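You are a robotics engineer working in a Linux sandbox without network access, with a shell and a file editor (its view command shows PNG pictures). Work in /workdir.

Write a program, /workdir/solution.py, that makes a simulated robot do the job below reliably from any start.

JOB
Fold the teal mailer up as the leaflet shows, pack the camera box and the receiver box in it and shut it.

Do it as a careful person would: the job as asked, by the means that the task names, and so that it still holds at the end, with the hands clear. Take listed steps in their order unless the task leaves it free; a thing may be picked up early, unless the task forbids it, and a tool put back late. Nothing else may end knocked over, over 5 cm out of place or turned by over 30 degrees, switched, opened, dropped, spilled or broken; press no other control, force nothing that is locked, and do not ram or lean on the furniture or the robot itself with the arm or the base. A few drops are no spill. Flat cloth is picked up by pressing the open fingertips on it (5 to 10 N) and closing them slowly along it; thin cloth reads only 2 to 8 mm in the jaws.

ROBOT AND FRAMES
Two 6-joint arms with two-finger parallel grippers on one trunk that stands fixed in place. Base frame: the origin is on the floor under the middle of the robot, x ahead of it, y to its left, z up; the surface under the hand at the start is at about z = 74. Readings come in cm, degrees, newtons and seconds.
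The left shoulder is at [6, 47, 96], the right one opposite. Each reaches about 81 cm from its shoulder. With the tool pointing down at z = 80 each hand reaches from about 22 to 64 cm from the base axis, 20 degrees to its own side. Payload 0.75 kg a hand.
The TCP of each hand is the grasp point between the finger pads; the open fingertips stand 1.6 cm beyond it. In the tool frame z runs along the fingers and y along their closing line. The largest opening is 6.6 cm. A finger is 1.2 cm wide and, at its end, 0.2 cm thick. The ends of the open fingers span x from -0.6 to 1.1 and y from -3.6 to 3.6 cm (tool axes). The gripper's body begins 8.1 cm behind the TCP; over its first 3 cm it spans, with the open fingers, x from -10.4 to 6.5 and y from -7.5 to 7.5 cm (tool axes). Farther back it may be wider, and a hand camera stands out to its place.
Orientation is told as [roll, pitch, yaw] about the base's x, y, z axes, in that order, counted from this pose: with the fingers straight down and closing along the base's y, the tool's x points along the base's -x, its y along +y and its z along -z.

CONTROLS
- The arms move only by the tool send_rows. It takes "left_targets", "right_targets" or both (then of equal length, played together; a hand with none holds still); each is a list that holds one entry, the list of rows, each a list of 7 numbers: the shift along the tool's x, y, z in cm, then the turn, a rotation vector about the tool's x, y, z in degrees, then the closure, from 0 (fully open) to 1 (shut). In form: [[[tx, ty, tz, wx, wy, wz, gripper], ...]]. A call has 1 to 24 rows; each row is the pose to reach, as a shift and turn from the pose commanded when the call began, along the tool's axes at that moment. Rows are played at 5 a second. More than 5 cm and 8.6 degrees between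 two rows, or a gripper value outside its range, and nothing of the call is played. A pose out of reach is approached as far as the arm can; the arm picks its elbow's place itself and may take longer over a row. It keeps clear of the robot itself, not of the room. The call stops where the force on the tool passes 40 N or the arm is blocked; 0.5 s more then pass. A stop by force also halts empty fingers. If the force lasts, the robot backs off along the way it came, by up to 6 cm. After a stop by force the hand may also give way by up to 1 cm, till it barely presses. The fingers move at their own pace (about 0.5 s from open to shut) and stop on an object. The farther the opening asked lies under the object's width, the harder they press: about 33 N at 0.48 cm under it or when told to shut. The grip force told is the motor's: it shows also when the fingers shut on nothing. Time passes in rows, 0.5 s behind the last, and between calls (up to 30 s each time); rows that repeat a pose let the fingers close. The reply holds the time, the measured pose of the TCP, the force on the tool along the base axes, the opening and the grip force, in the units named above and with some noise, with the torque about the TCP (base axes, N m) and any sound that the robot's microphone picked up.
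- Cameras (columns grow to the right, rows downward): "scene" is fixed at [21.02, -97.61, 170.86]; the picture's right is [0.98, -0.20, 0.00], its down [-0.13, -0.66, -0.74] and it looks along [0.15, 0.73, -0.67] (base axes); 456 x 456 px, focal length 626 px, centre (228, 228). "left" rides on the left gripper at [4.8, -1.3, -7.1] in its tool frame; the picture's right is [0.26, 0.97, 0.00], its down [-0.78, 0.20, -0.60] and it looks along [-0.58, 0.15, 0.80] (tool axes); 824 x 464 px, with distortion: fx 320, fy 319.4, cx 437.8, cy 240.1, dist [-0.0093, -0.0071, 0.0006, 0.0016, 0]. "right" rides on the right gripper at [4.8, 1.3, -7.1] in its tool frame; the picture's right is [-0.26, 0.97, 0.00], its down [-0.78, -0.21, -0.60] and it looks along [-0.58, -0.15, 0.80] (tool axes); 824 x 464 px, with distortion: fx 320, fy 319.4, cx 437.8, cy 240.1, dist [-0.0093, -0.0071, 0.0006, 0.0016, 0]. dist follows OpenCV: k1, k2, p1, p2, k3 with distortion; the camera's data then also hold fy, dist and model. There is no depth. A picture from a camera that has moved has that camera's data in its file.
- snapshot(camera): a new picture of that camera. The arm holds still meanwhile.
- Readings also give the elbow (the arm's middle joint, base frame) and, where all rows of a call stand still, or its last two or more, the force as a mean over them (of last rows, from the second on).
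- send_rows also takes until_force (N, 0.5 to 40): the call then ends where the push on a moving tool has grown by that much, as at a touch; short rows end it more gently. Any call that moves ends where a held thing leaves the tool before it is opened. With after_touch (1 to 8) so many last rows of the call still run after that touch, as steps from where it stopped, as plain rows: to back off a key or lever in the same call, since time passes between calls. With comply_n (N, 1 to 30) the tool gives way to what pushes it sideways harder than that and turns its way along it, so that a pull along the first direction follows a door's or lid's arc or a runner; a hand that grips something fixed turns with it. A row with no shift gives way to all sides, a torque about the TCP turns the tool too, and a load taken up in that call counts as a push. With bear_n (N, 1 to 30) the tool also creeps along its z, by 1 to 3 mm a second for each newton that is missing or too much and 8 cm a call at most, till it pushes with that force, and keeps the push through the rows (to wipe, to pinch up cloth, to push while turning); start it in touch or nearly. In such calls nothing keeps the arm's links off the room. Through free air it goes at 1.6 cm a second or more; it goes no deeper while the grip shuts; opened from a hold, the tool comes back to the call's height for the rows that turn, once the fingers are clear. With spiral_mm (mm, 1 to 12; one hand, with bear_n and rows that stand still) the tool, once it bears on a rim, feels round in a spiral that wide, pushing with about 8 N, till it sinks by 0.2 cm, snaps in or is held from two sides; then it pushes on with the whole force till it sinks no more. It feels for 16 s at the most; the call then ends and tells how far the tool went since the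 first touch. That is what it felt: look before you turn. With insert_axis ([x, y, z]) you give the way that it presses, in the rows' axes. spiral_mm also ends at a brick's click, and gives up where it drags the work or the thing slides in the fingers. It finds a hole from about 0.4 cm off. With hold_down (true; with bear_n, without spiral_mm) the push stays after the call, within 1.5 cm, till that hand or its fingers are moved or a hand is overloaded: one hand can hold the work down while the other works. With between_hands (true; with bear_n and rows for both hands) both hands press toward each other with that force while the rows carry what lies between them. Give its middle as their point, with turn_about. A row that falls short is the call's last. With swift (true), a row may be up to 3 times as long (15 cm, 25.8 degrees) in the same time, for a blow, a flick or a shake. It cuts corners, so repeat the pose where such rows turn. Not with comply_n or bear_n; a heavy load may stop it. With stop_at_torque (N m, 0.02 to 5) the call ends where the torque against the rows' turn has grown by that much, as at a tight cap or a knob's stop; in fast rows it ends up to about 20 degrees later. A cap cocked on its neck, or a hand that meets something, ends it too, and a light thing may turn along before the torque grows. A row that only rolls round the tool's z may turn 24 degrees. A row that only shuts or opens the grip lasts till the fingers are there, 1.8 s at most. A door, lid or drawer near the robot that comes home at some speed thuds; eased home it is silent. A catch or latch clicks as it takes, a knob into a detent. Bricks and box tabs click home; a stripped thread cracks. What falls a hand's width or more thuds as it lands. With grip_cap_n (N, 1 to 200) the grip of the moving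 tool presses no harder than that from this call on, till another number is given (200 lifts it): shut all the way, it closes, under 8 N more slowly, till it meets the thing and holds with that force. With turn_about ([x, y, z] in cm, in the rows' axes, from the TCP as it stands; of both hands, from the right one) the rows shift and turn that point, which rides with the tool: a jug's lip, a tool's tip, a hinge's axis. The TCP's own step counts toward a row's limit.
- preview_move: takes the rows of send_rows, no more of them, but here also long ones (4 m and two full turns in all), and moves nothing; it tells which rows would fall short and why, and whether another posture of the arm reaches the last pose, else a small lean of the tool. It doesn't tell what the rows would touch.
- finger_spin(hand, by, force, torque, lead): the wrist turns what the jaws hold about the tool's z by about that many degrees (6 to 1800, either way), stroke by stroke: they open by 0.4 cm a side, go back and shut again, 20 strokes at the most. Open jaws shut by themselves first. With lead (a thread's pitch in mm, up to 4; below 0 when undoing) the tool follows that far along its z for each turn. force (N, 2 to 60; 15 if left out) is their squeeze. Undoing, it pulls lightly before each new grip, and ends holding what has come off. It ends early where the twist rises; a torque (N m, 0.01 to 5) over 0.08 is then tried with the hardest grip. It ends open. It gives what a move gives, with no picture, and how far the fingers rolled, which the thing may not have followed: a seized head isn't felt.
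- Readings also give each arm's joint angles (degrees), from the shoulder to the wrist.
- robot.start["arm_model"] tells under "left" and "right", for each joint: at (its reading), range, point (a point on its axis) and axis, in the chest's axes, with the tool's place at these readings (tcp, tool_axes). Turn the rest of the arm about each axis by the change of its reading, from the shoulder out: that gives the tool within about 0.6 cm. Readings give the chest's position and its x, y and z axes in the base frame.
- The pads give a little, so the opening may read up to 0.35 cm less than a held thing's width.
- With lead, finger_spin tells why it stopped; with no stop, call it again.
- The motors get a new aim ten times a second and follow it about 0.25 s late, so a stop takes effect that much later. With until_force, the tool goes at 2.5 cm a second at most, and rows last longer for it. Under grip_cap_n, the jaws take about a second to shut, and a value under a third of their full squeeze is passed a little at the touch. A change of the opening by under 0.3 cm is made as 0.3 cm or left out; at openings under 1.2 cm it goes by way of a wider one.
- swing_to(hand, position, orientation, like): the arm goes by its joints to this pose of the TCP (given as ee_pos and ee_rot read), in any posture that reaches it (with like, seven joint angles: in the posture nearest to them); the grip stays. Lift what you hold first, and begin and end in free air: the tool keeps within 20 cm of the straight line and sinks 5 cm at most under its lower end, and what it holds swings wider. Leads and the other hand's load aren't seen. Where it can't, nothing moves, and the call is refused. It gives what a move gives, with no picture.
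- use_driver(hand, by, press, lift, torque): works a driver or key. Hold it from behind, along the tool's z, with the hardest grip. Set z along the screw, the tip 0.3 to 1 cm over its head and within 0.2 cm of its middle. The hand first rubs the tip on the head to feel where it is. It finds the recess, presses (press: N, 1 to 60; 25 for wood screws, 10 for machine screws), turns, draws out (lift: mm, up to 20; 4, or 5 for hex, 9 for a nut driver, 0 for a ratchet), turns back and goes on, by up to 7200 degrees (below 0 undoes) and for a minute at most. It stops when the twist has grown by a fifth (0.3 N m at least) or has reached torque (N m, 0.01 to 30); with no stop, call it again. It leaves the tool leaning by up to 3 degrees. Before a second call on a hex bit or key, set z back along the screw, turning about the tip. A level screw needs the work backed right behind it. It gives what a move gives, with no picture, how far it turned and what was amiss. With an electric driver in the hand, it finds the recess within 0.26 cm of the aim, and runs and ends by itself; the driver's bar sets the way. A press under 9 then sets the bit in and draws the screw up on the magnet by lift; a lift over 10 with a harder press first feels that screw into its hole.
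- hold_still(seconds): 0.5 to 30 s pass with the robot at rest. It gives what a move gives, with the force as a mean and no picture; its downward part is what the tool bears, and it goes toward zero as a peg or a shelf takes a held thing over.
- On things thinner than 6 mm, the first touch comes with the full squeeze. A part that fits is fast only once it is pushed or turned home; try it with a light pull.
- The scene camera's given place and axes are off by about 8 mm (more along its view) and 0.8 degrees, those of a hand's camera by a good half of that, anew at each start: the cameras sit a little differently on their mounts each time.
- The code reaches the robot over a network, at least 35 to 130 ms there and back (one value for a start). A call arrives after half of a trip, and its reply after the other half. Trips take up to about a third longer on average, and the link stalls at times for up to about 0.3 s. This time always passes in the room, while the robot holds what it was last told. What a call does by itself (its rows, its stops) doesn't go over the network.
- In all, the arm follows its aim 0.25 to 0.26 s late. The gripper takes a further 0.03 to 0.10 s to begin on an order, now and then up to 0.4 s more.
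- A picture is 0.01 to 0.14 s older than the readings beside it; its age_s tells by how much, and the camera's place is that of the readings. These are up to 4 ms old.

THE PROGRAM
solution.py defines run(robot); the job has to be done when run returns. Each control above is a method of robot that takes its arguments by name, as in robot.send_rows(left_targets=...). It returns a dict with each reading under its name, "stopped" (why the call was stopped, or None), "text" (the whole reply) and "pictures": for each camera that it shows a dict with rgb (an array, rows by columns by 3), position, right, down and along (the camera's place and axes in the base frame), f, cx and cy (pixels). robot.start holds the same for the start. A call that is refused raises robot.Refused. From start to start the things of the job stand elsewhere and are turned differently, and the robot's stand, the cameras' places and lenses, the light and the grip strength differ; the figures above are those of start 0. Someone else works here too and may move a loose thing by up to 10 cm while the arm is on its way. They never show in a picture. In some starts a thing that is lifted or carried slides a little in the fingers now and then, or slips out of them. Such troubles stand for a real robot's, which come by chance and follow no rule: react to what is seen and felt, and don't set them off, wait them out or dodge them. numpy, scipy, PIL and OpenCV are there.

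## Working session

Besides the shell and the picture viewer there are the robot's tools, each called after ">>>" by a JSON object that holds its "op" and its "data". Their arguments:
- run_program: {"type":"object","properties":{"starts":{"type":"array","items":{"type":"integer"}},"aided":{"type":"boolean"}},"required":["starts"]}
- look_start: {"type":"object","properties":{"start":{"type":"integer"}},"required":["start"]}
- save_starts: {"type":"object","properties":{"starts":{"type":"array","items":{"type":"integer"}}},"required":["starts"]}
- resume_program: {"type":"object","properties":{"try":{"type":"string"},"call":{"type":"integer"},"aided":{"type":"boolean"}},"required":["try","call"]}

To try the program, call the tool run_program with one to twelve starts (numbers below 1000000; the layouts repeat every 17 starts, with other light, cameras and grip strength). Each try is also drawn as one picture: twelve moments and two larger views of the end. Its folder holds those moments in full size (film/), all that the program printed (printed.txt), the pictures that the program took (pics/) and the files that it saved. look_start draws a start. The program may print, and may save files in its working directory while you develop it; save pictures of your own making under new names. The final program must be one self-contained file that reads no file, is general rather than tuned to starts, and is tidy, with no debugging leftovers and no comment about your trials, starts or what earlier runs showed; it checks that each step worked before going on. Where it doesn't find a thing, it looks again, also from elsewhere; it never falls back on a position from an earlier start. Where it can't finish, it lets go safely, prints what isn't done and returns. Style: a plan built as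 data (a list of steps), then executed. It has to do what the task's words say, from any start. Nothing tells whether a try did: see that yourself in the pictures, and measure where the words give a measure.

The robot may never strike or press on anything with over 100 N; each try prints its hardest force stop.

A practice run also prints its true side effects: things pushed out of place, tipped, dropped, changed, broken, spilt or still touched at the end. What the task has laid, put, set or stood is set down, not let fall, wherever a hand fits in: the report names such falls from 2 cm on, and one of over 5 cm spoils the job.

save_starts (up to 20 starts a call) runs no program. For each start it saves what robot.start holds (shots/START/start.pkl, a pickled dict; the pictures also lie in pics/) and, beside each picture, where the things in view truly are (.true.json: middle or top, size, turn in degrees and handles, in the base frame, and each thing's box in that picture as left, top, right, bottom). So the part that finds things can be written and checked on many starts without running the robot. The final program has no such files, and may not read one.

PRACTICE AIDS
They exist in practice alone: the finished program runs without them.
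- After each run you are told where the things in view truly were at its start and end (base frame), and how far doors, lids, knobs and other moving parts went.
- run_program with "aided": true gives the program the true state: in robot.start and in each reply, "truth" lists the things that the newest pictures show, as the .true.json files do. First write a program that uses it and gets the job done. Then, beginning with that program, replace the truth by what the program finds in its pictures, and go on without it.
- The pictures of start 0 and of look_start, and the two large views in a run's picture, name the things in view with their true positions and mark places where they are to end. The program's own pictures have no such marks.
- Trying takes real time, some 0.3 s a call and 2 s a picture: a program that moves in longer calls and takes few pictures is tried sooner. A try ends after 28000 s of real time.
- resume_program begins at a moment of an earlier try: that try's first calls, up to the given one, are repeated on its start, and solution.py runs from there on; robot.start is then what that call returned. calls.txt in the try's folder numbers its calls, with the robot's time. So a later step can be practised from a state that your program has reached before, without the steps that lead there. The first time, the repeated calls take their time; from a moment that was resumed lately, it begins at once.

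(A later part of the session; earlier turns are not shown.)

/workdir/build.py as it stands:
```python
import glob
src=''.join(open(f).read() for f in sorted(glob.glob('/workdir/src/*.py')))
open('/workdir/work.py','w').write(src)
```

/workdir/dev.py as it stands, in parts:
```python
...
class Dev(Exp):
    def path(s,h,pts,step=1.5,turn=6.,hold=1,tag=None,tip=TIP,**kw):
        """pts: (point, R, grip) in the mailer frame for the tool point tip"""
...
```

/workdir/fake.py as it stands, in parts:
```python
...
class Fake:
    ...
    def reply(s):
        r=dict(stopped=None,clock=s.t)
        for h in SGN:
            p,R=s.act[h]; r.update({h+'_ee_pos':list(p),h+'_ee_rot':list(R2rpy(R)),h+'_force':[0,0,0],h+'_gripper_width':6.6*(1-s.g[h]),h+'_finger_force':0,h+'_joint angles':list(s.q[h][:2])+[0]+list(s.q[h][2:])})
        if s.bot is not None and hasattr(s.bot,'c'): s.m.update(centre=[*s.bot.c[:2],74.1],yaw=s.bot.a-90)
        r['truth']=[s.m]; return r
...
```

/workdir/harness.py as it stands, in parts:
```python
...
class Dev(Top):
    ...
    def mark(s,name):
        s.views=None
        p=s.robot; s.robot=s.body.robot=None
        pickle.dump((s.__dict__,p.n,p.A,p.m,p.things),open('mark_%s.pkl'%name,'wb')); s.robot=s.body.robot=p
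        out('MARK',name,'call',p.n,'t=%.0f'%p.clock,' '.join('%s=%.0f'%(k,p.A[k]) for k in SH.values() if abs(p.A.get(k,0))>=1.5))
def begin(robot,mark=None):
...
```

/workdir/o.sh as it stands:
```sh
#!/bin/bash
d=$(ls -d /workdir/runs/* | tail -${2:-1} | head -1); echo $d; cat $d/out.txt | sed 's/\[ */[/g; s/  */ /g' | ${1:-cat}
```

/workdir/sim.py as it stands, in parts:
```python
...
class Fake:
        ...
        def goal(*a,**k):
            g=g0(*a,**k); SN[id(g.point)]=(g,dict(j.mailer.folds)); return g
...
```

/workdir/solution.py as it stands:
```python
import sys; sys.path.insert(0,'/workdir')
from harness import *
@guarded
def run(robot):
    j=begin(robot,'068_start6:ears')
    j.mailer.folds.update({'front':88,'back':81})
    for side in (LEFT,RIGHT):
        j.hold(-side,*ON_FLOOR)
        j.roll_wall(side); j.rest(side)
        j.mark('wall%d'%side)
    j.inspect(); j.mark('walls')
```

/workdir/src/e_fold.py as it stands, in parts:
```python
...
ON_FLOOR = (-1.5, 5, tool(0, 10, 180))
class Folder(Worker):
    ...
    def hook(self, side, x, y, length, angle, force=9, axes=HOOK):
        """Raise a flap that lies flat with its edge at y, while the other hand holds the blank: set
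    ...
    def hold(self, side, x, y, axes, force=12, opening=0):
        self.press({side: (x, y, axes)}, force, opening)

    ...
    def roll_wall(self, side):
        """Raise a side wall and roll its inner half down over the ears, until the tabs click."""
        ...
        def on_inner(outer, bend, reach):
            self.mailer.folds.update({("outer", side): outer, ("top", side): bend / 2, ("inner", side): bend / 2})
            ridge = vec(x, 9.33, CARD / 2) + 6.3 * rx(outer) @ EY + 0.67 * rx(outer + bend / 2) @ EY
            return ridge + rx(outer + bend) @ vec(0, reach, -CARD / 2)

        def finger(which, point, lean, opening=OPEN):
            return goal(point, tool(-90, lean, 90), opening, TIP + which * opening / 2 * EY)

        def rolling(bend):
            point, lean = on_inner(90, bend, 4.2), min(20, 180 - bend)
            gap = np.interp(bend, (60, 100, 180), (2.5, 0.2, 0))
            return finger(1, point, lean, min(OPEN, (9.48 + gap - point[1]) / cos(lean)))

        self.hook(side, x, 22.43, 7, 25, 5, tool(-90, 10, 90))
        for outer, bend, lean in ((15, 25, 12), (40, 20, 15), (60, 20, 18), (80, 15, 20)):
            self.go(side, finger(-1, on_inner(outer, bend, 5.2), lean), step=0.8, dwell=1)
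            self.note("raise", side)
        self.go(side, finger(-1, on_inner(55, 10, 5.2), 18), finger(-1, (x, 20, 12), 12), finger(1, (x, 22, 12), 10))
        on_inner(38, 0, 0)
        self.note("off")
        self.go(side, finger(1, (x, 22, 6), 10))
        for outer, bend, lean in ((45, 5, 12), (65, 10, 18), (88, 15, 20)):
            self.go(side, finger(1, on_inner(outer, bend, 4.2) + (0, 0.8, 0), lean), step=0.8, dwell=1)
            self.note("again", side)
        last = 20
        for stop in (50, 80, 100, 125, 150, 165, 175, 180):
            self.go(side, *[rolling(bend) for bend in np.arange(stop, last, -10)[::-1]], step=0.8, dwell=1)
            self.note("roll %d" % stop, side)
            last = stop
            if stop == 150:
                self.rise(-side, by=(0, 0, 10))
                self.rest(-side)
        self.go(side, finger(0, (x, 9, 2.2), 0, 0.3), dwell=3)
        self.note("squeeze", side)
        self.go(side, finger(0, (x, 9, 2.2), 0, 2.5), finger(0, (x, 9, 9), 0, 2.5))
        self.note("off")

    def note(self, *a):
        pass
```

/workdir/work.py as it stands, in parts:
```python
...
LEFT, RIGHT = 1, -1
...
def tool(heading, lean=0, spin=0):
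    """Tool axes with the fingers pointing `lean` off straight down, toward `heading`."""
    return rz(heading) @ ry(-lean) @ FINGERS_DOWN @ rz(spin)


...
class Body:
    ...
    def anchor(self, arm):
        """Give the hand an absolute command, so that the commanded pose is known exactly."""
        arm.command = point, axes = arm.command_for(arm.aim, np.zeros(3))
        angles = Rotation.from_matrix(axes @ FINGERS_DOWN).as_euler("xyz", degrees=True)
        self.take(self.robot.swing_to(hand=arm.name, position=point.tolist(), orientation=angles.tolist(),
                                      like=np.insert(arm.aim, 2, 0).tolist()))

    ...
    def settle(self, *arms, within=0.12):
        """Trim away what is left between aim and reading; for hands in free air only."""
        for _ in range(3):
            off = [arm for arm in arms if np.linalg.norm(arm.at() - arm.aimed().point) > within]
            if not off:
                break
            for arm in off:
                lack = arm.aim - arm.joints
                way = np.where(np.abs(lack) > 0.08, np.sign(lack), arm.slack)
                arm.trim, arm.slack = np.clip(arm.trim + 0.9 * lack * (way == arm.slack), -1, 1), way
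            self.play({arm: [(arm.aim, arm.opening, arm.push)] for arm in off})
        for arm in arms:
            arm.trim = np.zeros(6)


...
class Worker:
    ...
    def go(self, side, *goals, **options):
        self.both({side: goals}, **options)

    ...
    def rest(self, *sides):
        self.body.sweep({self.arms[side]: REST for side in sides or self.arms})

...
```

>>> {"op": "resume_program", "data": {"try": "068_start6", "call": 236, "aided": true}}

```text
start 6: the program ran to its end; ended at 586 s after 33 calls; force stops 0; side effects: parcel left side is still touched; parcel left inner is still touched; picture: runs/069_start6/film.png
truly, at the start (base frame, cm): teal mailer middle [33.6, 1.6, 74.1], turned -104.0 degrees; camera box middle [30.4, 32.8, 75.0], turned 107.0 degrees; teal mailer inside top [34.0, 1.5, 74.3], turned -104.0 degrees; receiver box middle [32.2, -37.0, 74.9], turned 0.0 degrees; teal mailer right wall top middle [29.7, -13.9, 74.1], turned to 0.0 degrees (shut 90.0, open 0.0); teal mailer right outer wall middle [30.5, -10.5, 74.1], turned to -0.0 degrees (shut 90.0, open 0.0); teal mailer right inner wall middle [28.8, -17.2, 74.1], turned to 0.0 degrees (shut 90.0, open 0.0); teal mailer right back ear middle [39.2, -11.7, 74.1], turned to 0.0 degrees (shut 90.0, open 0.0); teal mailer right front ear middle [22.4, -7.4, 74.1], turned to -0.0 degrees (shut 90.0, open 0.0); teal mailer left outer wall middle [36.7, 13.7, 74.1], turned to -0.0 degrees (shut 90.0, open 0.0); teal mailer left front ear middle [28.0, 14.9, 74.1], turned to -0.0 degrees (shut 90.0, open 0.0); teal mailer left wall top middle [37.5, 17.1, 74.1], turned to 0.0 degrees (shut 90.0, open 0.0); teal mailer right lid wing middle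 [48.0, -12.9, 74.1], turned to 0.0 degrees (shut 90.0, open 0.0); teal mailer back wall middle [42.1, -0.6, 74.1], turned to -0.0 degrees (shut 90.0, open 0.0); teal mailer left inner wall middle [38.4, 20.4, 74.1], turned to 0.0 degrees (shut 90.0, open 0.0); teal mailer front wall middle [25.1, 3.8, 74.1], turned to 0.0 degrees (shut 90.0, open 0.0)
truly, at the end (base frame, cm): teal mailer middle [37.6, 0.1, 74.2], turned -90.0 degrees; camera box middle [30.4, 32.8, 75.0], turned 107.0 degrees; teal mailer inside top [38.0, 0.1, 74.3], turned -90.0 degrees; receiver box middle [32.2, -37.0, 74.9], turned 0.0 degrees; teal mailer left front ear middle [34.2, 9.1, 77.3], turned to 89.5 degrees (shut 90.0, open 0.0); teal mailer left inner wall middle [37.5, 8.8, 77.6], turned to 108.3 degrees (shut 90.0, open 0.0); teal mailer left outer wall middle [37.5, 9.5, 77.3], turned to 89.9 degrees (shut 90.0, open 0.0); teal mailer left wall top middle [37.5, 9.1, 80.6], turned to 71.9 degrees (shut 90.0, open 0.0); teal mailer left back ear middle [41.0, 9.2, 77.5], turned to 89.5 degrees (shut 90.0, open 0.0); teal mailer front wall middle [31.7, 0.1, 77.3], turned to 86.4 degrees (shut 90.0, open 0.0); teal mailer back wall middle [43.6, 0.2, 77.3], turned to 82.8 degrees (shut 90.0, open 0.0); teal mailer left lid wing middle [44.6, 10.7, 85.9], turned to 0.0 degrees (shut 90.0, open 0.0); teal mailer lid middle [44.7, 0.2, 85.9], turned to -0.1 degrees (shut 90.0, open 0.0); teal mailer right front ear middle [34.2, -9.2, 77.3], turned to 81.8 degrees (shut 90.0, open 0.0); teal mailer right back ear middle [41.2, -9.1, 77.5], turned to 83.3 degrees (shut 90.0, open 0.0); teal mailer tuck flap middle [45.7, 0.2, 94.1], turned to -0.0 degrees (shut 90.0, open 0.0)
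truly, parts that move: teal mailer right wall top turns from 90 (shut) to 0 (open) degrees: 0 at the start, -0.5 to 0.3 on the way, -0.1 at the end; teal mailer right outer wall turns from 90 (shut) to 0 (open) degrees: -0 at the start, -0.9 to 1.1 on the way, 0.2 at the end; teal mailer right inner wall turns from 90 (shut) to 0 (open) degrees: 0 at the start, 0 to 0.6 on the way, 0.3 at the end; teal mailer right back ear turns from 90 (shut) to 0 (open) degrees: 0 at the start, -0.9 to 142 on the way, 83.3 at the end; teal mailer right front ear turns from 90 (shut) to 0 (open) degrees: -0 at the start, -17.8 to 139.3 on the way, 81.8 at the end; teal mailer left outer wall turns from 90 (shut) to 0 (open) degrees: -0 at the start, -0.8 to 90.4 on the way, 89.9 at the end; teal mailer left front ear turns from 90 (shut) to 0 (open) degrees: -0 at the start, -3.2 to 143.3 on the way, 89.5 at the end; teal mailer left wall top turns from 90 (shut) to 0 (open) degrees: 0 at the start, -0.6 to 84.3 on the way, 71.9 at the end
```

```bash
cd /workdir && ./o.sh
```

```text
/workdir/runs/069_start6
248 at l tip[-1.7 22.5 0.2] e[-0.2 0. 0.1] F[-1 6 2] w6.61/1 Lo=1 Li=0 M=(37.7,0.2,74.1,1.0,0)
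249 arc l tip[-1.6 22.2 2.7] e[-0.1 0.4 -0.4] F[1 5 -5] w6.61/0 Lo=4 Lt=7 Li=7
250 raise l tip[-1.5 17.9 5.7] e[0. 1. -0.3] F[0 5 -4] w6.61/0 Lo=8 Lt=15 Li=14 M=(37.7,0.1,74.1,1.0,0)
251 raise l tip[-1.4 14.7 9.9] e[0.1 0.6 -0.1] F[2 1 -5] w6.61/0 Lo=29 Lt=23 Li=12
252 raise l tip[-1.5 11.1 12.2] e[0. 0.5 -0.2] F[-4 5 0] w6.61/0 Lo=52 Lt=20 B=80 Li=9
253 raise l tip[-1.4 7.3 13.2] e[0.1 0.2 -0.2] F[-3 6 1] w6.61/0 Lo=72 LFe=88 Lt=18 Li=8
254 off LFe=85 Lt=9 Li=1 M=(37.7,0.2,74.1,1.0,0)
256 again l tip[-1.6 21.5 7.4] e[-0.1 0.5 -0.1] F[-1 4 2] w6.54/0 Lo=27 Lt=25 Li=14
257 again l tip[-1.5 17.7 9.4] e[-0. 0.3 -0.1] F[0 1 -3] w6.58/0 Lo=55 Lt=19 Li=6
258 again l tip[-1.6 12.9 10.1] e[-0.1 0.3 -0.1] F[-5 6 0] w6.58/0 Lo=78 LFe=88 F=87 LBe=87
259 roll 50 l tip[-1.4 9.1 9. ] e[0.1 0.2 0.3] F[-3 3 3] w6.40/0 Lo=90 LFe=90 Lt=32 Li=13 LBe=90
260 roll 80 l tip[-1.4 7.9 6.9] e[0.1 0.1 0.2] F[-4 5 5] w6.44/0 Lt=55 B=81 Li=20
261 roll 100 l tip[-1.4 7.4 5.5] e[0.1 0.2 0.1] F[-3 5 5] w5.35/0 Lo=89 LFe=89 Lt=75 Li=23 LBe=91
262 roll 125 l tip[-1.4 7.3 4. ] e[0.1 -0.2 0.3] F[2 -2 4] w4.69/1 Lo=88 Lt=82 B=82 Li=40 LBe=90
263 roll 150 l tip[-1.4 7.9 2.8] e[0.1 -0.1 0.4] F[0 -2 4] w3.11/1 Li=67 LBe=89
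267 roll 165 l tip[-1.6 8.4 2.5] e[-0.1 -0.1 0.2] F[-4 5 4] w1.99/2 Lo=89 Lt=84 B=83 Li=82
268 roll 175 l tip[-1.6 8.6 2.5] e[-0.1 -0.2 0.3] F[-4 4 4] w1.54/10 Lt=76 Li=95 M=(37.7,0.3,74.1,1.0,0)
 NOTE 269 stopped in row 2 (left hand) : the held thing left the tool; the commanded pose is now the measured one
 STOP 269 stopped in row 2 (left hand): the held thing left the tool; the commanded pose is now the measured one
EXC Trouble('a move was cut short: stopped in row 2 (left hand): the held thing left the tool; the commanded pose is now the measured one') [('run', 9), ('roll_wall', 925), ('go', 666), ('both', 662), ('move', 265), ('play', 241)]
```

View /workdir/runs/069_start6/film.png

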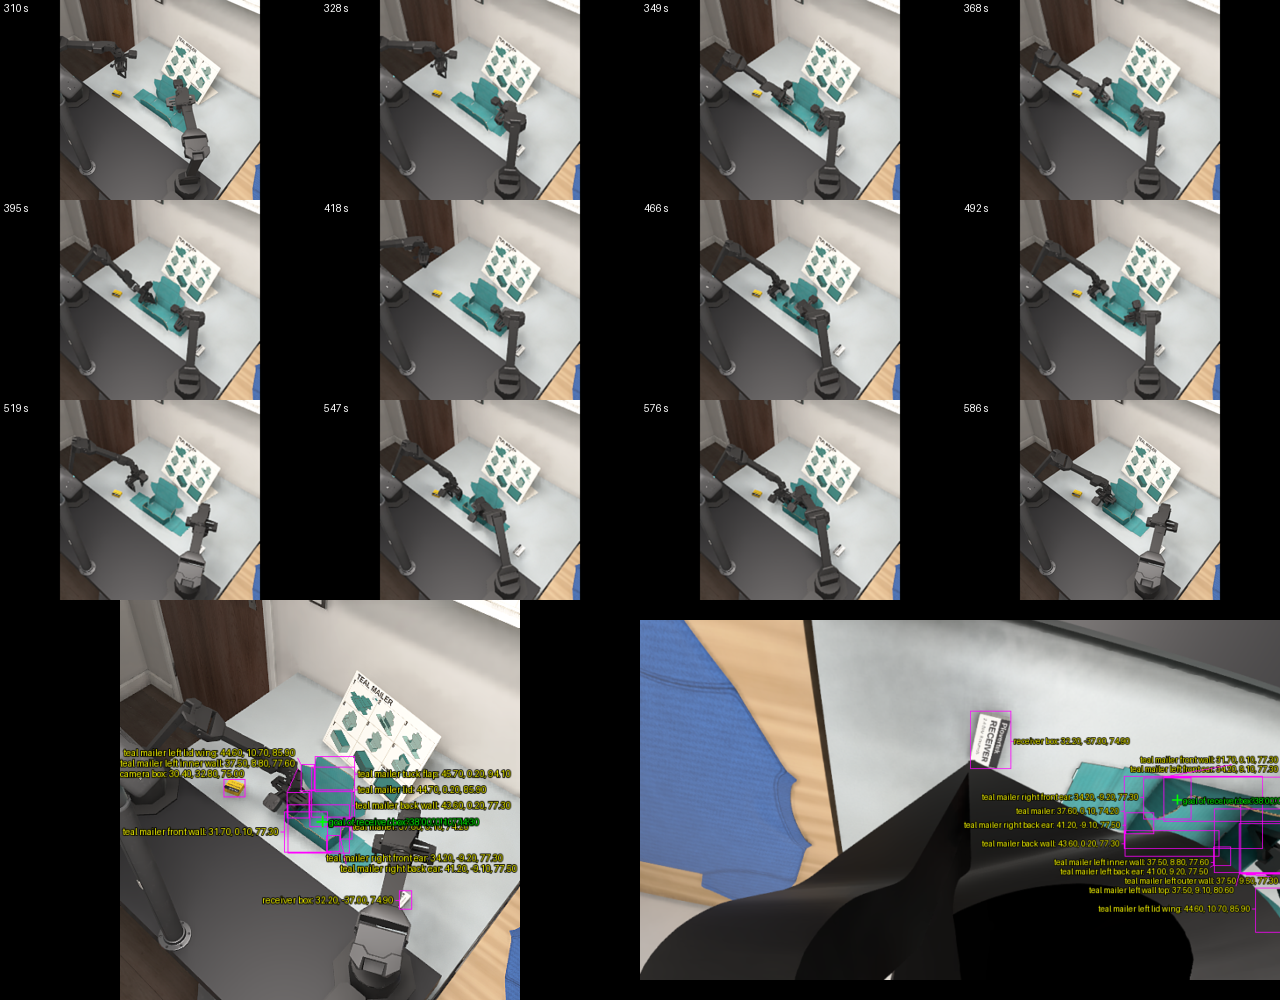

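```bash
cd /workdir && tail -5 runs/069_start6/calls.txt | cut -c1-400; python3 - <<'E'
s=open('src/e_fold.py').read()
s=s.replace("for stop in (50, 80, 100, 125, 150, 165, 175, 180):","for stop in (50, 80, 100, 125, 150, 165):")
s=s.replace('''        self.go(side, finger(0, (x, 9, 2.2), 0, 0.3), dwell=3)
        self.note("squeeze", side)
''','''        for _ in range(3):
            try:
                self.go(side, finger(0, (x, 9, 2.2), 0, 0), dwell=3)
                break
            except Trouble:
                print(self.body.reply['text'][-600:])
                self.note("snap", side)
                self.body.anchor(self.arms[side])
        self.note("squeeze", side)
''')
open('src/e_fold.py','w').write(s)
E
python3 build.py; sed -i 's/if k!=.preview_move.:/if k!="preview_move":/' harness.py; python3 sim.py
```

```text
265 581.4 s send_rows
266 582.1 s send_rows
267 583.3 s send_rows
268 584.9 s send_rows
269 586.2 s send_rows
roll_wall:925 run:9 {hands: 2.0, l finger-Lt: 0.2, l finger-Li: -0.0, r finger-Rt: 0.2, r finger-Ri: -0.0}
rise:684 roll_wall:929 run:9 {hands: 2.3}
roll_wall:933 run:9 {l finger-LFe: -0.0, l finger-Lt: 0.1, l finger-Li: -0.1, l finger-Lo: 0.0, r finger-RFe: -0.0, r finger-Rt: 0.1, r finger-Ri: -0.1, r finger-Ro: 0.0}
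calls 57 rows 509
```

>>> {"op": "resume_program", "data": {"try": "068_start6", "call": 236, "aided": true}}

```text
start 6: the program ran to its end; ended at 648 s after 64 calls; force stops 1, the hardest at 40 N; side effects: parcel is still touched; parcel left side is still touched; parcel left inner is still touched; parcel right front ear is still touched; picture: runs/070_start6/film.png
truly, at the start (base frame, cm): teal mailer middle [33.6, 1.6, 74.1], turned -104.0 degrees; camera box middle [30.4, 32.8, 75.0], turned 107.0 degrees; teal mailer inside top [34.0, 1.5, 74.3], turned -104.0 degrees; receiver box middle [32.2, -37.0, 74.9], turned 0.0 degrees; teal mailer right wall top middle [29.7, -13.9, 74.1], turned to 0.0 degrees (shut 90.0, open 0.0); teal mailer right outer wall middle [30.5, -10.5, 74.1], turned to -0.0 degrees (shut 90.0, open 0.0); teal mailer right inner wall middle [28.8, -17.2, 74.1], turned to 0.0 degrees (shut 90.0, open 0.0); teal mailer right back ear middle [39.2, -11.7, 74.1], turned to 0.0 degrees (shut 90.0, open 0.0); teal mailer right front ear middle [22.4, -7.4, 74.1], turned to -0.0 degrees (shut 90.0, open 0.0); teal mailer left outer wall middle [36.7, 13.7, 74.1], turned to -0.0 degrees (shut 90.0, open 0.0); teal mailer left front ear middle [28.0, 14.9, 74.1], turned to -0.0 degrees (shut 90.0, open 0.0); teal mailer left wall top middle [37.5, 17.1, 74.1], turned to 0.0 degrees (shut 90.0, open 0.0); teal mailer right lid wing middle [48.0, -12.9, 74.1], turned to 0.0 degrees (shut 90.0, open 0.0); teal mailer back wall middle [42.1, -0.6, 74.1], turned to -0.0 degrees (shut 90.0, open 0.0); teal mailer left inner wall middle [38.4, 20.4, 74.1], turned to 0.0 degrees (shut 90.0, open 0.0); teal mailer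 front wall middle [25.1, 3.8, 74.1], turned to 0.0 degrees (shut 90.0, open 0.0)
truly, at the end (base frame, cm): teal mailer middle [37.2, -1.1, 76.8], turned -87.0 degrees; camera box middle [30.4, 32.8, 75.0], turned 107.0 degrees; teal mailer inside top [37.6, -1.1, 76.9], turned -87.0 degrees; receiver box middle [32.2, -37.0, 74.9], turned 0.0 degrees; teal mailer left front ear middle [33.7, 7.2, 81.3], turned to 89.5 degrees (shut 90.0, open 0.0); teal mailer left outer wall middle [37.0, 7.7, 81.2], turned to 89.6 degrees (shut 90.0, open 0.0); teal mailer left inner wall middle [37.0, 7.1, 81.3], turned to 97.9 degrees (shut 90.0, open 0.0); teal mailer left wall top middle [37.2, 6.9, 84.3], turned to 82.5 degrees (shut 90.0, open 0.0); teal mailer left back ear middle [40.2, 7.6, 80.9], turned to 89.5 degrees (shut 90.0, open 0.0); teal mailer right back ear middle [41.2, -10.5, 78.3], turned to 83.1 degrees (shut 90.0, open 0.0); teal mailer right front ear middle [33.1, -13.0, 78.4], turned to 19.0 degrees (shut 90.0, open 0.0); teal mailer right outer wall middle [37.8, -13.4, 75.1], turned to 2.5 degrees (shut 90.0, open 0.0); teal mailer front wall middle [31.7, -1.9, 80.2], turned to 87.9 degrees (shut 90.0, open 0.0); teal mailer right wall top middle [38.0, -16.9, 74.7], turned to 1.7 degrees (shut 90.0, open 0.0); teal mailer back wall middle [43.2, -1.2, 79.5], turned to 87.8 degrees (shut 90.0, open 0.0); teal mailer left lid wing middle [43.7, 8.0, 89.6], turned to 0.0 degrees (shut 90.0, open 0.0)
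truly, parts that move: teal mailer right wall top turns from 90 (shut) to 0 (open) degrees: 0 at the start, -0.1 to 2.4 on the way, 1.7 at the end; teal mailer right outer wall turns from 90 (shut) to 0 (open) degrees: -0 at the start, -2.5 to 5.3 on the way, 2.5 at the end; teal mailer right inner wall turns from 90 (shut) to 0 (open) degrees: 0 at the start, 0 to 1.2 on the way, 1 at the end; teal mailer right back ear turns from 90 (shut) to 0 (open) degrees: 0 at the start, 0 to 83.8 on the way, 83.1 at the end; teal mailer right front ear turns from 90 (shut) to 0 (open) degrees: -0 at the start, -0 to 89.8 on the way, 19 at the end; teal mailer left outer wall turns from 90 (shut) to 0 (open) degrees: -0 at the start, -0 to 90.4 on the way, 89.6 at the end; teal mailer left front ear turns from 90 (shut) to 0 (open) degrees: -0 at the start, -0 to 90 on the way, 89.5 at the end; teal mailer left wall top turns from 90 (shut) to 0 (open) degrees: 0 at the start, -0.1 to 86 on the way, 82.5 at the end
```

```bash
cd /workdir && ./o.sh
```

```text
/workdir/runs/070_start6
248 at l tip[-1.7 22.5 0.2] e[-0.2 0.1 0.1] F[-5 9 2] w6.61/0 Lo=0 Li=0 M=(37.7,0.2,74.1,1.0,0)
249 arc l tip[-1.7 22.1 2.8] e[-0.2 0.4 -0.3] F[1 5 -4] w6.61/1 Lo=4 Lt=8 Li=7
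250 raise l tip[-1.5 17.9 5.7] e[0. 1. -0.3] F[-1 4 -4] w6.61/0 Lo=9 Lt=15 Li=14
251 raise l tip[-1.4 14.7 9.9] e[0.1 0.6 -0.1] F[0 1 -4] w6.61/0 Lo=29 Lt=24 Li=12
252 raise l tip[-1.4 11.1 12.3] e[0.1 0.5 -0.1] F[-4 6 1] w6.61/0 Lo=53 Lt=20 Li=9
253 raise l tip[-1.4 7.3 13.2] e[0.1 0.3 -0.2] F[-5 6 1] w6.61/0 Lo=72 LFe=88 Lt=19 Li=8
254 off LFe=85 Lt=9 B=80 Li=1
256 again l tip[-1.7 21.6 7.3] e[-0.2 0.5 -0.2] F[-3 3 0] w6.54/0 Lo=27 Lt=26 Li=14
257 again l tip[-1.4 17.6 9.5] e[0.1 0.2 -0. ] F[0 1 -2] w6.58/0 Lo=57 Lt=18 Li=6 F=87
258 again l tip[-1.6 13. 10. ] e[-0.1 0.4 -0.1] F[-5 5 1] w6.58/0 Lo=78 LFe=88 Lt=19 LBe=87
259 roll 50 l tip[-1.4 9.1 9.1] e[0.1 0.2 0.3] F[-2 4 4] w6.44/0 Lo=90 LFe=90 Lt=31 Li=12 LBe=90
260 roll 80 l tip[-1.4 8. 6.9] e[0.1 0.1 0.2] F[-4 4 4] w6.44/0 Lt=56 B=81 Li=19
261 roll 100 l tip[-1.4 7.4 5.5] e[0.1 0.2 0.1] F[-4 5 4] w5.35/0 Lo=89 LFe=89 Lt=74 Li=24 LBe=91
262 roll 125 l tip[-1.5 7.3 3.9] e[0. -0.1 0.3] F[0 -1 4] w4.69/2 Lo=88 Lt=83 B=82 Li=40 LBe=90
263 roll 150 l tip[-1.5 7.9 2.8] e[0. -0.1 0.3] F[2 -2 4] w3.36/1 B=83 Li=65 LBe=89
267 roll 165 l tip[-1.6 8.4 2.4] e[-0.1 -0.1 0.2] F[-4 5 2] w2.20/1 Lo=89 Lt=86 Li=78 M=(37.7,0.3,74.1,1.0,0)
268 squeeze l tip[-1.6 8.8 2.6] e[-0.1 -0.2 0.4] F[-2 5 5] w0.84/24 RBe=83 Lo=90 LFe=90 Lt=71 Li=109 LBe=90 M=(37.7,0.1,74.2,1.0,0)
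269 off Lo=89 LFe=89 Lt=70 Li=90 F=85 LBe=89 M=(35.9,1.4,78.6,-1.0,28)
MARK wall1 call 271 t=594 Lo=88 Lt=68 Li=89 LFe=89 RFe=82 LBe=89 RBe=83 F=83 B=83
 NOTE 279 heard : click, click
283 at r tip[-2. 21.5 0.3] e[-0.5 -0.9 0.1] F[-2 4 2] w6.58/0 Rt=1 Ro=-2 Ri=1 RFe=90 Lo=90 LFe=90 Lt=83 B=87 Li=98 F=87 LBe=90 M=(38.6,-4.4,74.3,0.0,1)
284 arc r tip[-2.2 21.1 3. ] e[-0.8 -0.6 -0.2] F[0 0 -5] w6.58/0 RFe=84 F=88 M=(38.6,-4.4,74.4,0.0,1)
285 raise r tip[-1.8 16.9 5.9] e[-0.3 0. -0.1] F[0 0 -5] w6.61/0 RFe=82
286 raise r tip[-1.7 14.2 9.9] e[-0.2 0.1 -0.1] F[2 -1 -5] w6.61/0 B=88 M=(38.6,-4.4,74.3,0.0,1)
287 raise r tip[-1.7 10.8 12.2] e[-0.2 0.2 -0.2] F[-4 5 2] w6.61/0 
288 raise r tip[-1.7 7.3 13.3] e[-0.2 0.2 -0.1] F[-5 6 0] w6.61/0 
289 off 
291 again r tip[-1.6 21.2 7.6] e[-0.1 0.1 0.1] F[-2 2 0] w6.61/0 M=(38.6,-4.3,74.3,0.0,1)
292 again r tip[-1.8 17.3 9.5] e[-0.3 -0.1 0. ] F[2 -1 -4] w6.61/0 
293 again r tip[-1.7 12.7 10. ] e[-0.2 0.1 -0.1] F[-5 4 0] w6.61/0 
294 roll 50 r tip[-1.6 9. 8.7] e[-0.1 0. -0.1] F[-3 4 2] w6.40/0 
295 roll 80 r tip[-1.8 7.9 6.7] e[-0.3 0.1 -0.1] F[-4 4 2] w6.40/0 
296 roll 100 r tip[-1.6 7.3 5.3] e[-0.1 0.2 -0.1] F[-3 4 2] w5.39/0 
297 roll 125 r tip[-1.7 7.5 3.6] e[-0.2 0.1 -0.1] F[0 0 2] w4.69/0 
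298 roll 150 r tip[-1.7 7.9 2.5] e[-0.2 -0.1 -0. ] F[1 -2 4] w3.25/0 Ro=-1 RFe=75 Li=97 M=(38.6,-4.3,74.2,0.0,0)
 NOTE 300 stopped in row 3 (left hand) : the force on the tool passed its limit at 40 N (the readings are from after the stop); the commanded
 STOP 300 stopped in row 3 (left hand): the force on the tool passed its limit at 40 N (the readings are from after the stop); the commanded pose is now the measured one
EXC Trouble('a move was cut short: stopped in row 3 (left hand): the force on the tool passed its limit at 40 N (the readings are from after the stop); the commanded pose is now the measured one') [('run', 9), ('roll_wall', 930), ('rest', 688), ('sweep', 277), ('play', 241)]
```

```bash
cd /workdir && python3 - <<'E'
s=open('src/e_fold.py').read()
i=s.index('        for _ in range(3):\n            try:'); k=s.index('    def note(')
s=s[:i]+s[k:]
s=s.replace('''                self.rest(-side)
    def note''','''                self.rest(-side)

    def note''')
open('src/e_fold.py','w').write(s)
E
python3 build.py; cat > solution.py <<'E'
import sys; sys.path.insert(0,'/workdir')
from harness import *
@guarded
def run(robot):
    j=begin(robot,'068_start6:ears')
    j.mailer.folds.update({'front':88,'back':81})
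    side=LEFT
    j.hold(-side,*ON_FLOOR)
    j.roll_wall(side); j.mark('165')
    ax=tool(-90,0,90); x=-1.5
    def g(z,w,push=0,y=9): return goal((x,y,z),ax,w,push=(0,0,-push))
    j.go(side,g(2.4,0),dwell=3,grip_cap_n=6); j.note('shut',side)
    for z,p in ((2.2,3),(2.0,6),(1.8,9),(1.5,12)):
        j.go(side,g(z,0,p),dwell=1); j.note('down',side)
    j.go(side,g(1.8,0),g(1.8,5,y=9),dwell=1); j.note('open',side)
    j.go(side,g(9,5)); j.note('off')
E
python3 sim.py
```

```text
roll_wall:925 run:9 {hands: 2.0, l finger-Lt: 0.2, l finger-Li: -0.0}
rise:684 roll_wall:929 run:9 {hands: 2.3}
run:12 {l finger-LFe: 0.0, l finger-Lt: 0.2, l finger-Li: -0.1, l finger-Lo: 0.0}
run:14 {l finger-LFe: -0.0, l finger-Lo: 0.2, l finger-Lt: -0.1, l finger-Li: 0.2}
run:15 {l finger-LFe: -0.0, l finger-Lo: 0.2, l finger-Lt: 0.0, l finger-Li: 0.2}
calls 32 rows 236
```

>>> {"op": "resume_program", "data": {"try": "068_start6", "call": 236, "aided": true}}

```text
start 6: the program ran to its end; ended at 593 s after 38 calls; force stops 0; side effects: none; picture: runs/071_start6/film.png
truly, at the start (base frame, cm): teal mailer middle [33.6, 1.6, 74.1], turned -104.0 degrees; camera box middle [30.4, 32.8, 75.0], turned 107.0 degrees; teal mailer inside top [34.0, 1.5, 74.3], turned -104.0 degrees; receiver box middle [32.2, -37.0, 74.9], turned 0.0 degrees; teal mailer right wall top middle [29.7, -13.9, 74.1], turned to 0.0 degrees (shut 90.0, open 0.0); teal mailer right outer wall middle [30.5, -10.5, 74.1], turned to -0.0 degrees (shut 90.0, open 0.0); teal mailer right inner wall middle [28.8, -17.2, 74.1], turned to 0.0 degrees (shut 90.0, open 0.0); teal mailer right back ear middle [39.2, -11.7, 74.1], turned to 0.0 degrees (shut 90.0, open 0.0); teal mailer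 right front ear middle [22.4, -7.4, 74.1], turned to -0.0 degrees (shut 90.0, open 0.0); teal mailer left outer wall middle [36.7, 13.7, 74.1], turned to -0.0 degrees (shut 90.0, open 0.0); teal mailer left front ear middle [28.0, 14.9, 74.1], turned to -0.0 degrees (shut 90.0, open 0.0); teal mailer left wall top middle [37.5, 17.1, 74.1], turned to 0.0 degrees (shut 90.0, open 0.0); teal mailer right lid wing middle [48.0, -12.9, 74.1], turned to 0.0 degrees (shut 90.0, open 0.0); teal mailer back wall middle [42.1, -0.6, 74.1], turned to -0.0 degrees (shut 90.0, open 0.0); teal mailer left inner wall middle [38.4, 20.4, 74.1], turned to 0.0 degrees (shut 90.0, open 0.0); teal mailer front wall middle [25.1, 3.8, 74.1], turned to 0.0 degrees (shut 90.0, open 0.0)
truly, at the end (base frame, cm): teal mailer middle [37.3, 0.6, 74.1], turned -91.0 degrees; camera box middle [30.4, 32.8, 75.0], turned 107.0 degrees; teal mailer inside top [37.7, 0.6, 74.3], turned -91.0 degrees; receiver box middle [32.2, -37.0, 74.9], turned 0.0 degrees; teal mailer left front ear middle [34.3, 9.9, 77.2], turned to 84.9 degrees (shut 90.0, open 0.0); teal mailer left back ear middle [41.2, 9.7, 77.6], turned to 85.7 degrees (shut 90.0, open 0.0); teal mailer left lid wing middle [45.4, 11.0, 85.7], turned to 0.0 degrees (shut 90.0, open 0.0); teal mailer left outer wall middle [37.5, 13.1, 74.2], turned to 0.0 degrees (shut 90.0, open 0.0); teal mailer front wall middle [31.7, 0.7, 77.3], turned to 90.2 degrees (shut 90.0, open 0.0); teal mailer left wall top middle [37.5, 16.6, 74.2], turned to 6.1 degrees (shut 90.0, open 0.0); teal mailer lid middle [45.3, 0.5, 85.7], turned to 0.0 degrees (shut 90.0, open 0.0); teal mailer back wall middle [43.6, 0.5, 77.3], turned to 78.6 degrees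 (shut 90.0, open 0.0); teal mailer left inner wall middle [37.6, 20.0, 74.5], turned to -0.4 degrees (shut 90.0, open 0.0); teal mailer tuck flap middle [46.9, 0.5, 93.8], turned to -0.0 degrees (shut 90.0, open 0.0); teal mailer right front ear middle [34.0, -8.7, 77.2], turned to 82.1 degrees (shut 90.0, open 0.0); teal mailer right back ear middle [41.0, -8.7, 77.6], turned to 83.6 degrees (shut 90.0, open 0.0)
truly, parts that move: teal mailer right wall top turns from 90 (shut) to 0 (open) degrees: 0 at the start, -0.1 to 0 on the way, -0.1 at the end; teal mailer right outer wall turns from 90 (shut) to 0 (open) degrees: -0 at the start, -0 to 0.2 on the way, 0 at the end; teal mailer right inner wall turns from 90 (shut) to 0 (open) degrees: 0 at the start, 0 to 0.3 on the way, 0.3 at the end; teal mailer right back ear turns from 90 (shut) to 0 (open) degrees: 0 at the start, 0 to 83.8 on the way, 83.6 at the end; teal mailer right front ear turns from 90 (shut) to 0 (open) degrees: -0 at the start, -0 to 82.3 on the way, 82.1 at the end; teal mailer left outer wall turns from 90 (shut) to 0 (open) degrees: -0 at the start, -0 to 3.8 on the way, 0 at the end; teal mailer left front ear turns from 90 (shut) to 0 (open) degrees: -0 at the start, -0 to 89.1 on the way, 84.9 at the end; teal mailer left wall top turns from 90 (shut) to 0 (open) degrees: 0 at the start, -0.1 to 22 on the way, 6.1 at the end
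```

```bash
cd /workdir && ./o.sh | tail -16
```

```text
257 again l tip[-1.8 17.5 9.2] e[-0.3 0.1 -0.3] F[2 -1 -3] w6.58/0 
258 again l tip[-1.7 12.8 10.1] e[-0.2 0.2 -0.1] F[-4 4 1] w6.58/0 
259 roll 50 l tip[-1.5 9.2 8.9] e[-0. 0.2 0.1] F[-4 4 2] w6.47/0 
260 roll 80 l tip[-1.5 8.2 6.7] e[0. 0.4 -0.1] F[-3 5 1] w6.47/0 
261 roll 100 l tip[-1.7 7.4 5.3] e[-0.2 0.2 -0. ] F[-4 4 2] w5.32/0 
262 roll 125 l tip[-1.7 7.4 3.7] e[-0.2 0. 0. ] F[1 -1 2] w4.69/0 
263 roll 150 l tip[-1.6 8.1 2.6] e[-0.1 0.1 0.1] F[0 -1 2] w3.29/0 
267 roll 165 l tip[-1.6 8.6 2.2] e[-0.1 0.1 0. ] F[-4 4 2] w2.17/0 
MARK 165 call 267 t=583 Lt=6 LFe=85 RFe=82 LBe=86 RBe=84 F=88 B=80
268 shut l tip[-1.6 9.1 2.5] e[-0.1 0.1 0.1] F[-2 3 2] w0.24/8 LFe=89 F=87 M=(37.6,0.4,74.2,0.0,0)
269 down l tip[-1.4 9.1 2.2] e[0.1 0.1 0. ] F[-3 5 5] w0.24/8 F=90 M=(37.7,0.3,74.1,0.0,0)
270 down l tip[-1.4 9.1 2. ] e[0.1 0.1 0. ] F[0 0 9] w0.24/8 F=92
271 down l tip[-1.6 9.2 1.3] e[-0.1 0.2 -0.5] F[0 0 6] w0.28/5 LFe=88 M=(37.6,0.4,74.1,0.0,0)
272 down l tip[-1.8 9.4 0.5] e[-0.3 0.4 -1. ] F[0 0 8] w0.28/6 B=79 M=(37.4,0.5,74.1,-1.0,0)
273 open l tip[-1.6 9.3 1.7] e[-0.1 0.3 -0.1] F[0 -1 -5] w5.04/0 LFe=85 F=90 M=(37.3,0.6,74.1,-1.0,0)
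274 off 
```

```bash
cd /workdir && ./o.sh | head -10
```

```text
/workdir/runs/071_start6
248 at l tip[-1.7 22.5 0.2] e[-0.2 0.1 0.1] F[-5 10 2] w6.61/1 Lo=0 B=80 Li=0 M=(37.7,0.2,74.1,1.0,0)
249 arc l tip[-1.7 22.2 2.7] e[-0.2 0.4 -0.4] F[2 4 -5] w6.61/0 Lo=4 Lt=8 Li=8
250 raise l tip[-1.6 17.8 5.7] e[-0.1 0.9 -0.3] F[-1 3 -3] w6.61/0 Lt=22 Li=15
251 raise l tip[-1.7 14.4 10. ] e[-0.2 0.3 0. ] F[0 0 -5] w6.58/0 Lo=0 Lt=6 Li=0
252 raise l tip[-1.7 10.8 12.3] e[-0.2 0.2 -0. ] F[-3 5 0] w6.58/0 
253 raise l tip[-1.6 7.1 13.2] e[-0.1 0.1 -0.1] F[-4 6 -1] w6.58/0 
254 off 
256 again l tip[-1.7 21.3 7.4] e[-0.2 0.2 -0.1] F[-2 1 -2] w6.58/0 
257 again l tip[-1.8 17.5 9.2] e[-0.3 0.1 -0.3] F[2 -1 -3] w6.58/0 
```

```bash
cd /workdir && python3 - <<'E'
s=open('src/e_fold.py').read()
i=s.index('        self.hook(side, x, 22.43, 7, 25'); k=s.index('        last = 20')
s=s[:i]+'''        self.hook(side, x, 22.43, 6.5, 40, 5, tool(-90, 10, 90))
        for y, z, lean in ((18.5, 4.8, 15), (16, 6, 18), (13, 8, 20), (10.5, 9.5, 20)):
            self.go(side, finger(-1, (x, y, z), lean), step=0.8, dwell=1)
            self.note("raise", side)
        self.go(side, finger(-1, (x, 17, 9.5), 18), finger(-1, (x, 20, 12), 12), finger(1, (x, 22, 12), 10))
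        on_inner(38, 10, 0)
        self.note("off")
        self.go(side, finger(1, (x, 22, 6), 10))
        for y, z, lean in ((18, 6.5, 12), (14, 8.5, 18), (9.5, 10.5, 20)):
            self.go(side, finger(1, (x, y, z), lean), step=0.8, dwell=1)
            self.note("again", side)
'''+s[k:]
open('src/e_fold.py','w').write(s)
E
python3 build.py; python3 sim.py
```

```text
roll_wall:914 run:9 {hands: 2.0}
roll_wall:925 run:9 {hands: 2.0, l finger-Lt: 0.2, l finger-Li: -0.0}
rise:684 roll_wall:929 run:9 {hands: 2.3}
run:12 {l finger-LFe: 0.0, l finger-Lt: 0.2, l finger-Li: -0.1, l finger-Lo: 0.0}
run:14 {l finger-LFe: -0.0, l finger-Lo: 0.2, l finger-Lt: -0.1, l finger-Li: 0.2}
run:15 {l finger-LFe: -0.0, l finger-Lo: 0.2, l finger-Lt: 0.0, l finger-Li: 0.2}
calls 32 rows 237
```

>>> {"op": "resume_program", "data": {"try": "068_start6", "call": 236, "aided": true}}

```text
start 6: the program ran to its end; ended at 584 s after 31 calls; force stops 0; side effects: parcel left side is still touched; parcel left inner is still touched; picture: runs/072_start6/film.png
truly, at the start (base frame, cm): teal mailer middle [33.6, 1.6, 74.1], turned -104.0 degrees; camera box middle [30.4, 32.8, 75.0], turned 107.0 degrees; teal mailer inside top [34.0, 1.5, 74.3], turned -104.0 degrees; receiver box middle [32.2, -37.0, 74.9], turned 0.0 degrees; teal mailer right wall top middle [29.7, -13.9, 74.1], turned to 0.0 degrees (shut 90.0, open 0.0); teal mailer right outer wall middle [30.5, -10.5, 74.1], turned to -0.0 degrees (shut 90.0, open 0.0); teal mailer right inner wall middle [28.8, -17.2, 74.1], turned to 0.0 degrees (shut 90.0, open 0.0); teal mailer right back ear middle [39.2, -11.7, 74.1], turned to 0.0 degrees (shut 90.0, open 0.0); teal mailer right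 front ear middle [22.4, -7.4, 74.1], turned to -0.0 degrees (shut 90.0, open 0.0); teal mailer left outer wall middle [36.7, 13.7, 74.1], turned to -0.0 degrees (shut 90.0, open 0.0); teal mailer left front ear middle [28.0, 14.9, 74.1], turned to -0.0 degrees (shut 90.0, open 0.0); teal mailer left wall top middle [37.5, 17.1, 74.1], turned to 0.0 degrees (shut 90.0, open 0.0); teal mailer right lid wing middle [48.0, -12.9, 74.1], turned to 0.0 degrees (shut 90.0, open 0.0); teal mailer back wall middle [42.1, -0.6, 74.1], turned to -0.0 degrees (shut 90.0, open 0.0); teal mailer left inner wall middle [38.4, 20.4, 74.1], turned to 0.0 degrees (shut 90.0, open 0.0); teal mailer front wall middle [25.1, 3.8, 74.1], turned to 0.0 degrees (shut 90.0, open 0.0)
truly, at the end (base frame, cm): teal mailer middle [38.2, 0.5, 74.1], turned -89.0 degrees; camera box middle [30.4, 32.8, 75.0], turned 107.0 degrees; teal mailer inside top [38.6, 0.5, 74.3], turned -89.0 degrees; receiver box middle [32.2, -37.0, 74.9], turned 0.0 degrees; teal mailer left front ear middle [34.7, 9.4, 77.3], turned to 89.9 degrees (shut 90.0, open 0.0); teal mailer left outer wall middle [38.0, 9.8, 77.3], turned to 90.3 degrees (shut 90.0, open 0.0); teal mailer left inner wall middle [38.0, 8.4, 78.0], turned to 124.5 degrees (shut 90.0, open 0.0); teal mailer left wall top middle [38.0, 9.5, 80.7], turned to 38.5 degrees (shut 90.0, open 0.0); teal mailer left back ear middle [41.7, 9.5, 77.5], turned to 89.9 degrees (shut 90.0, open 0.0); teal mailer front wall middle [32.4, 0.4, 77.3], turned to 87.4 degrees (shut 90.0, open 0.0); teal mailer back wall middle [44.3, 0.6, 77.3], turned to 81.3 degrees (shut 90.0, open 0.0); teal mailer left lid wing middle [45.4, 11.1, 85.8], turned to 0.0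 degrees (shut 90.0, open 0.0); teal mailer lid middle [45.6, 0.6, 85.8], turned to -0.1 degrees (shut 90.0, open 0.0); teal mailer right front ear middle [35.0, -8.9, 77.3], turned to 82.1 degrees (shut 90.0, open 0.0); teal mailer right back ear middle [42.0, -8.7, 77.5], turned to 83.6 degrees (shut 90.0, open 0.0); teal mailer tuck flap middle [46.9, 0.6, 94.0], turned to -0.0 degrees (shut 90.0, open 0.0)
truly, parts that move: teal mailer right wall top turns from 90 (shut) to 0 (open) degrees: 0 at the start, -0.1 to 0 on the way, -0.1 at the end; teal mailer right outer wall turns from 90 (shut) to 0 (open) degrees: -0 at the start, -0 to 0.2 on the way, 0.2 at the end; teal mailer right inner wall turns from 90 (shut) to 0 (open) degrees: 0 at the start, 0 to 0.3 on the way, 0.3 at the end; teal mailer right back ear turns from 90 (shut) to 0 (open) degrees: 0 at the start, 0 to 83.8 on the way, 83.6 at the end; teal mailer right front ear turns from 90 (shut) to 0 (open) degrees: -0 at the start, -0 to 82.3 on the way, 82.1 at the end; teal mailer left outer wall turns from 90 (shut) to 0 (open) degrees: -0 at the start, -0.1 to 90.4 on the way, 90.3 at the end; teal mailer left front ear turns from 90 (shut) to 0 (open) degrees: -0 at the start, -0 to 90 on the way, 89.9 at the end; teal mailer left wall top turns from 90 (shut) to 0 (open) degrees: 0 at the start, -0.1 to 38.5 on the way, 38.5 at the end
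```

```bash
cd /workdir && ./o.sh
```

```text
/workdir/runs/072_start6
248 at l tip[-1.8 22.5 0.2] e[-0.3 0.1 0.1] F[-5 10 2] w6.61/1 Lo=0 Li=0 M=(37.7,0.2,74.1,1.0,0)
249 arc l tip[-1.7 21.6 3.8] e[-0.2 0.7 -0.5] F[0 6 -4] w6.61/0 Lt=16 Li=16
250 raise l tip[-1. 16.9 5.8] e[0.5 1.6 0.1] F[-6 13 9] w6.61/0 Lt=9 B=80 Li=40 M=(37.9,-0.2,74.1,0.0,0)
251 raise l tip[-1.4 13.3 7.5] e[0.1 0.5 0.5] F[-4 5 0] w6.61/1 Lo=13 Lt=15 Li=53
252 raise l tip[-1.5 10.1 9.7] e[0. 0.2 0.6] F[-5 6 0] w6.61/0 Lo=32 Lt=16 Li=61
253 raise l tip[-1.5 7.8 10.5] e[-0. 0.4 -0.2] F[-4 7 1] w6.61/1 Lo=47 Lt=15 Li=63
254 off Li=32
256 again l tip[-1.7 21.6 5.8] e[-0.2 0.3 0. ] F[-5 4 3] w6.58/0 Lo=13 Lt=9 Li=50
257 again l tip[-1.5 17.4 7.3] e[-0. 0.3 -0.1] F[-2 5 3] w6.58/0 Lo=31 Lt=12 Li=58 M=(38.0,-0.2,74.1,0.0,0)
258 again l tip[-1.6 13.1 9.2] e[-0.1 0.5 -0.1] F[-4 5 1] w6.58/0 Lo=58 LFe=86 Li=54
259 roll 50 l tip[-1.5 9.2 9. ] e[-0. 0.2 0.2] F[-3 5 3] w6.40/0 Lo=73 LFe=88 Lt=14 Li=62
260 roll 80 l tip[-1.5 8.1 6.7] e[0. 0.3 0. ] F[-4 4 3] w6.40/0 Lo=74 Lt=16 Li=83
261 roll 100 l tip[-1.5 7.4 5.4] e[0. 0.2 0. ] F[-4 6 4] w5.35/0 Lo=79 Lt=14 Li=97 LBe=87
262 roll 125 l tip[-1.5 7.3 3.9] e[0. -0.1 0.2] F[-1 -1 5] w4.65/1 Lo=86 LFe=89 B=81 Li=114 LBe=88
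263 roll 150 l tip[-1.6 7.8 2.9] e[-0.1 -0.2 0.4] F[0 -1 3] w3.36/1 Lo=90 LFe=90 Lt=16 Li=133 F=87 LBe=90
 NOTE 267 stopped in row 3 (left hand) : the held thing left the tool; the commanded pose is now the measured one
 STOP 267 stopped in row 3 (left hand): the held thing left the tool; the commanded pose is now the measured one
EXC Trouble('a move was cut short: stopped in row 3 (left hand): the held thing left the tool; the commanded pose is now the measured one') [('run', 9), ('roll_wall', 925), ('go', 666), ('both', 662), ('move', 265), ('play', 241)]
```

```bash
cd /workdir && python3 - <<'E'
s=open('src/e_fold.py').read()
s=s.replace("self.hook(side, x, 22.43, 6.5, 40, 5, tool(-90, 10, 90))","self.hook(side, x, 22.43, 6.4, 62, 5, tool(-90, 10, 90))")
s=s.replace("((18.5, 4.8, 15), (16, 6, 18), (13, 8, 20), (10.5, 9.5, 20))","((17, 6, 15), (15, 6.5, 18), (12, 8, 20), (9.5, 9, 20))")
s=s.replace("(50, 80, 100, 125, 150, 165)","(50, 80, 100, 125, 145)").replace("if stop == 150:","if stop == 145:")
open('src/e_fold.py','w').write(s)
E
python3 build.py; sed -i "s/j.mark('165')/j.mark('145')/; s/grip_cap_n=6/grip_cap_n=10,step=0.3/; s/((2.2,3),(2.0,6),(1.8,9),(1.5,12))/((2.4,4),(2.4,8),(2.3,12),(2.2,16),(2.0,20))/" solution.py; python3 sim.py
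```

```text
roll_wall:914 run:9 {hands: 0.9}
roll_wall:916 run:9 {hands: 2.6}
roll_wall:925 run:9 {hands: 2.0}
rise:684 roll_wall:929 run:9 {hands: 2.1}
run:12 {l finger-Lt: 0.2, l finger-Li: -0.0, l finger-LFe: 0.0, l finger-Lo: 0.0}
run:14 {l finger-LFe: -0.0, l finger-Lo: 0.2, l finger-Lt: -0.1, l finger-Li: 0.1}
run:15 {l finger-LFe: -0.0, l finger-Lo: 0.2, l finger-Lt: -0.1, l finger-Li: -0.0}
calls 32 rows 242
```

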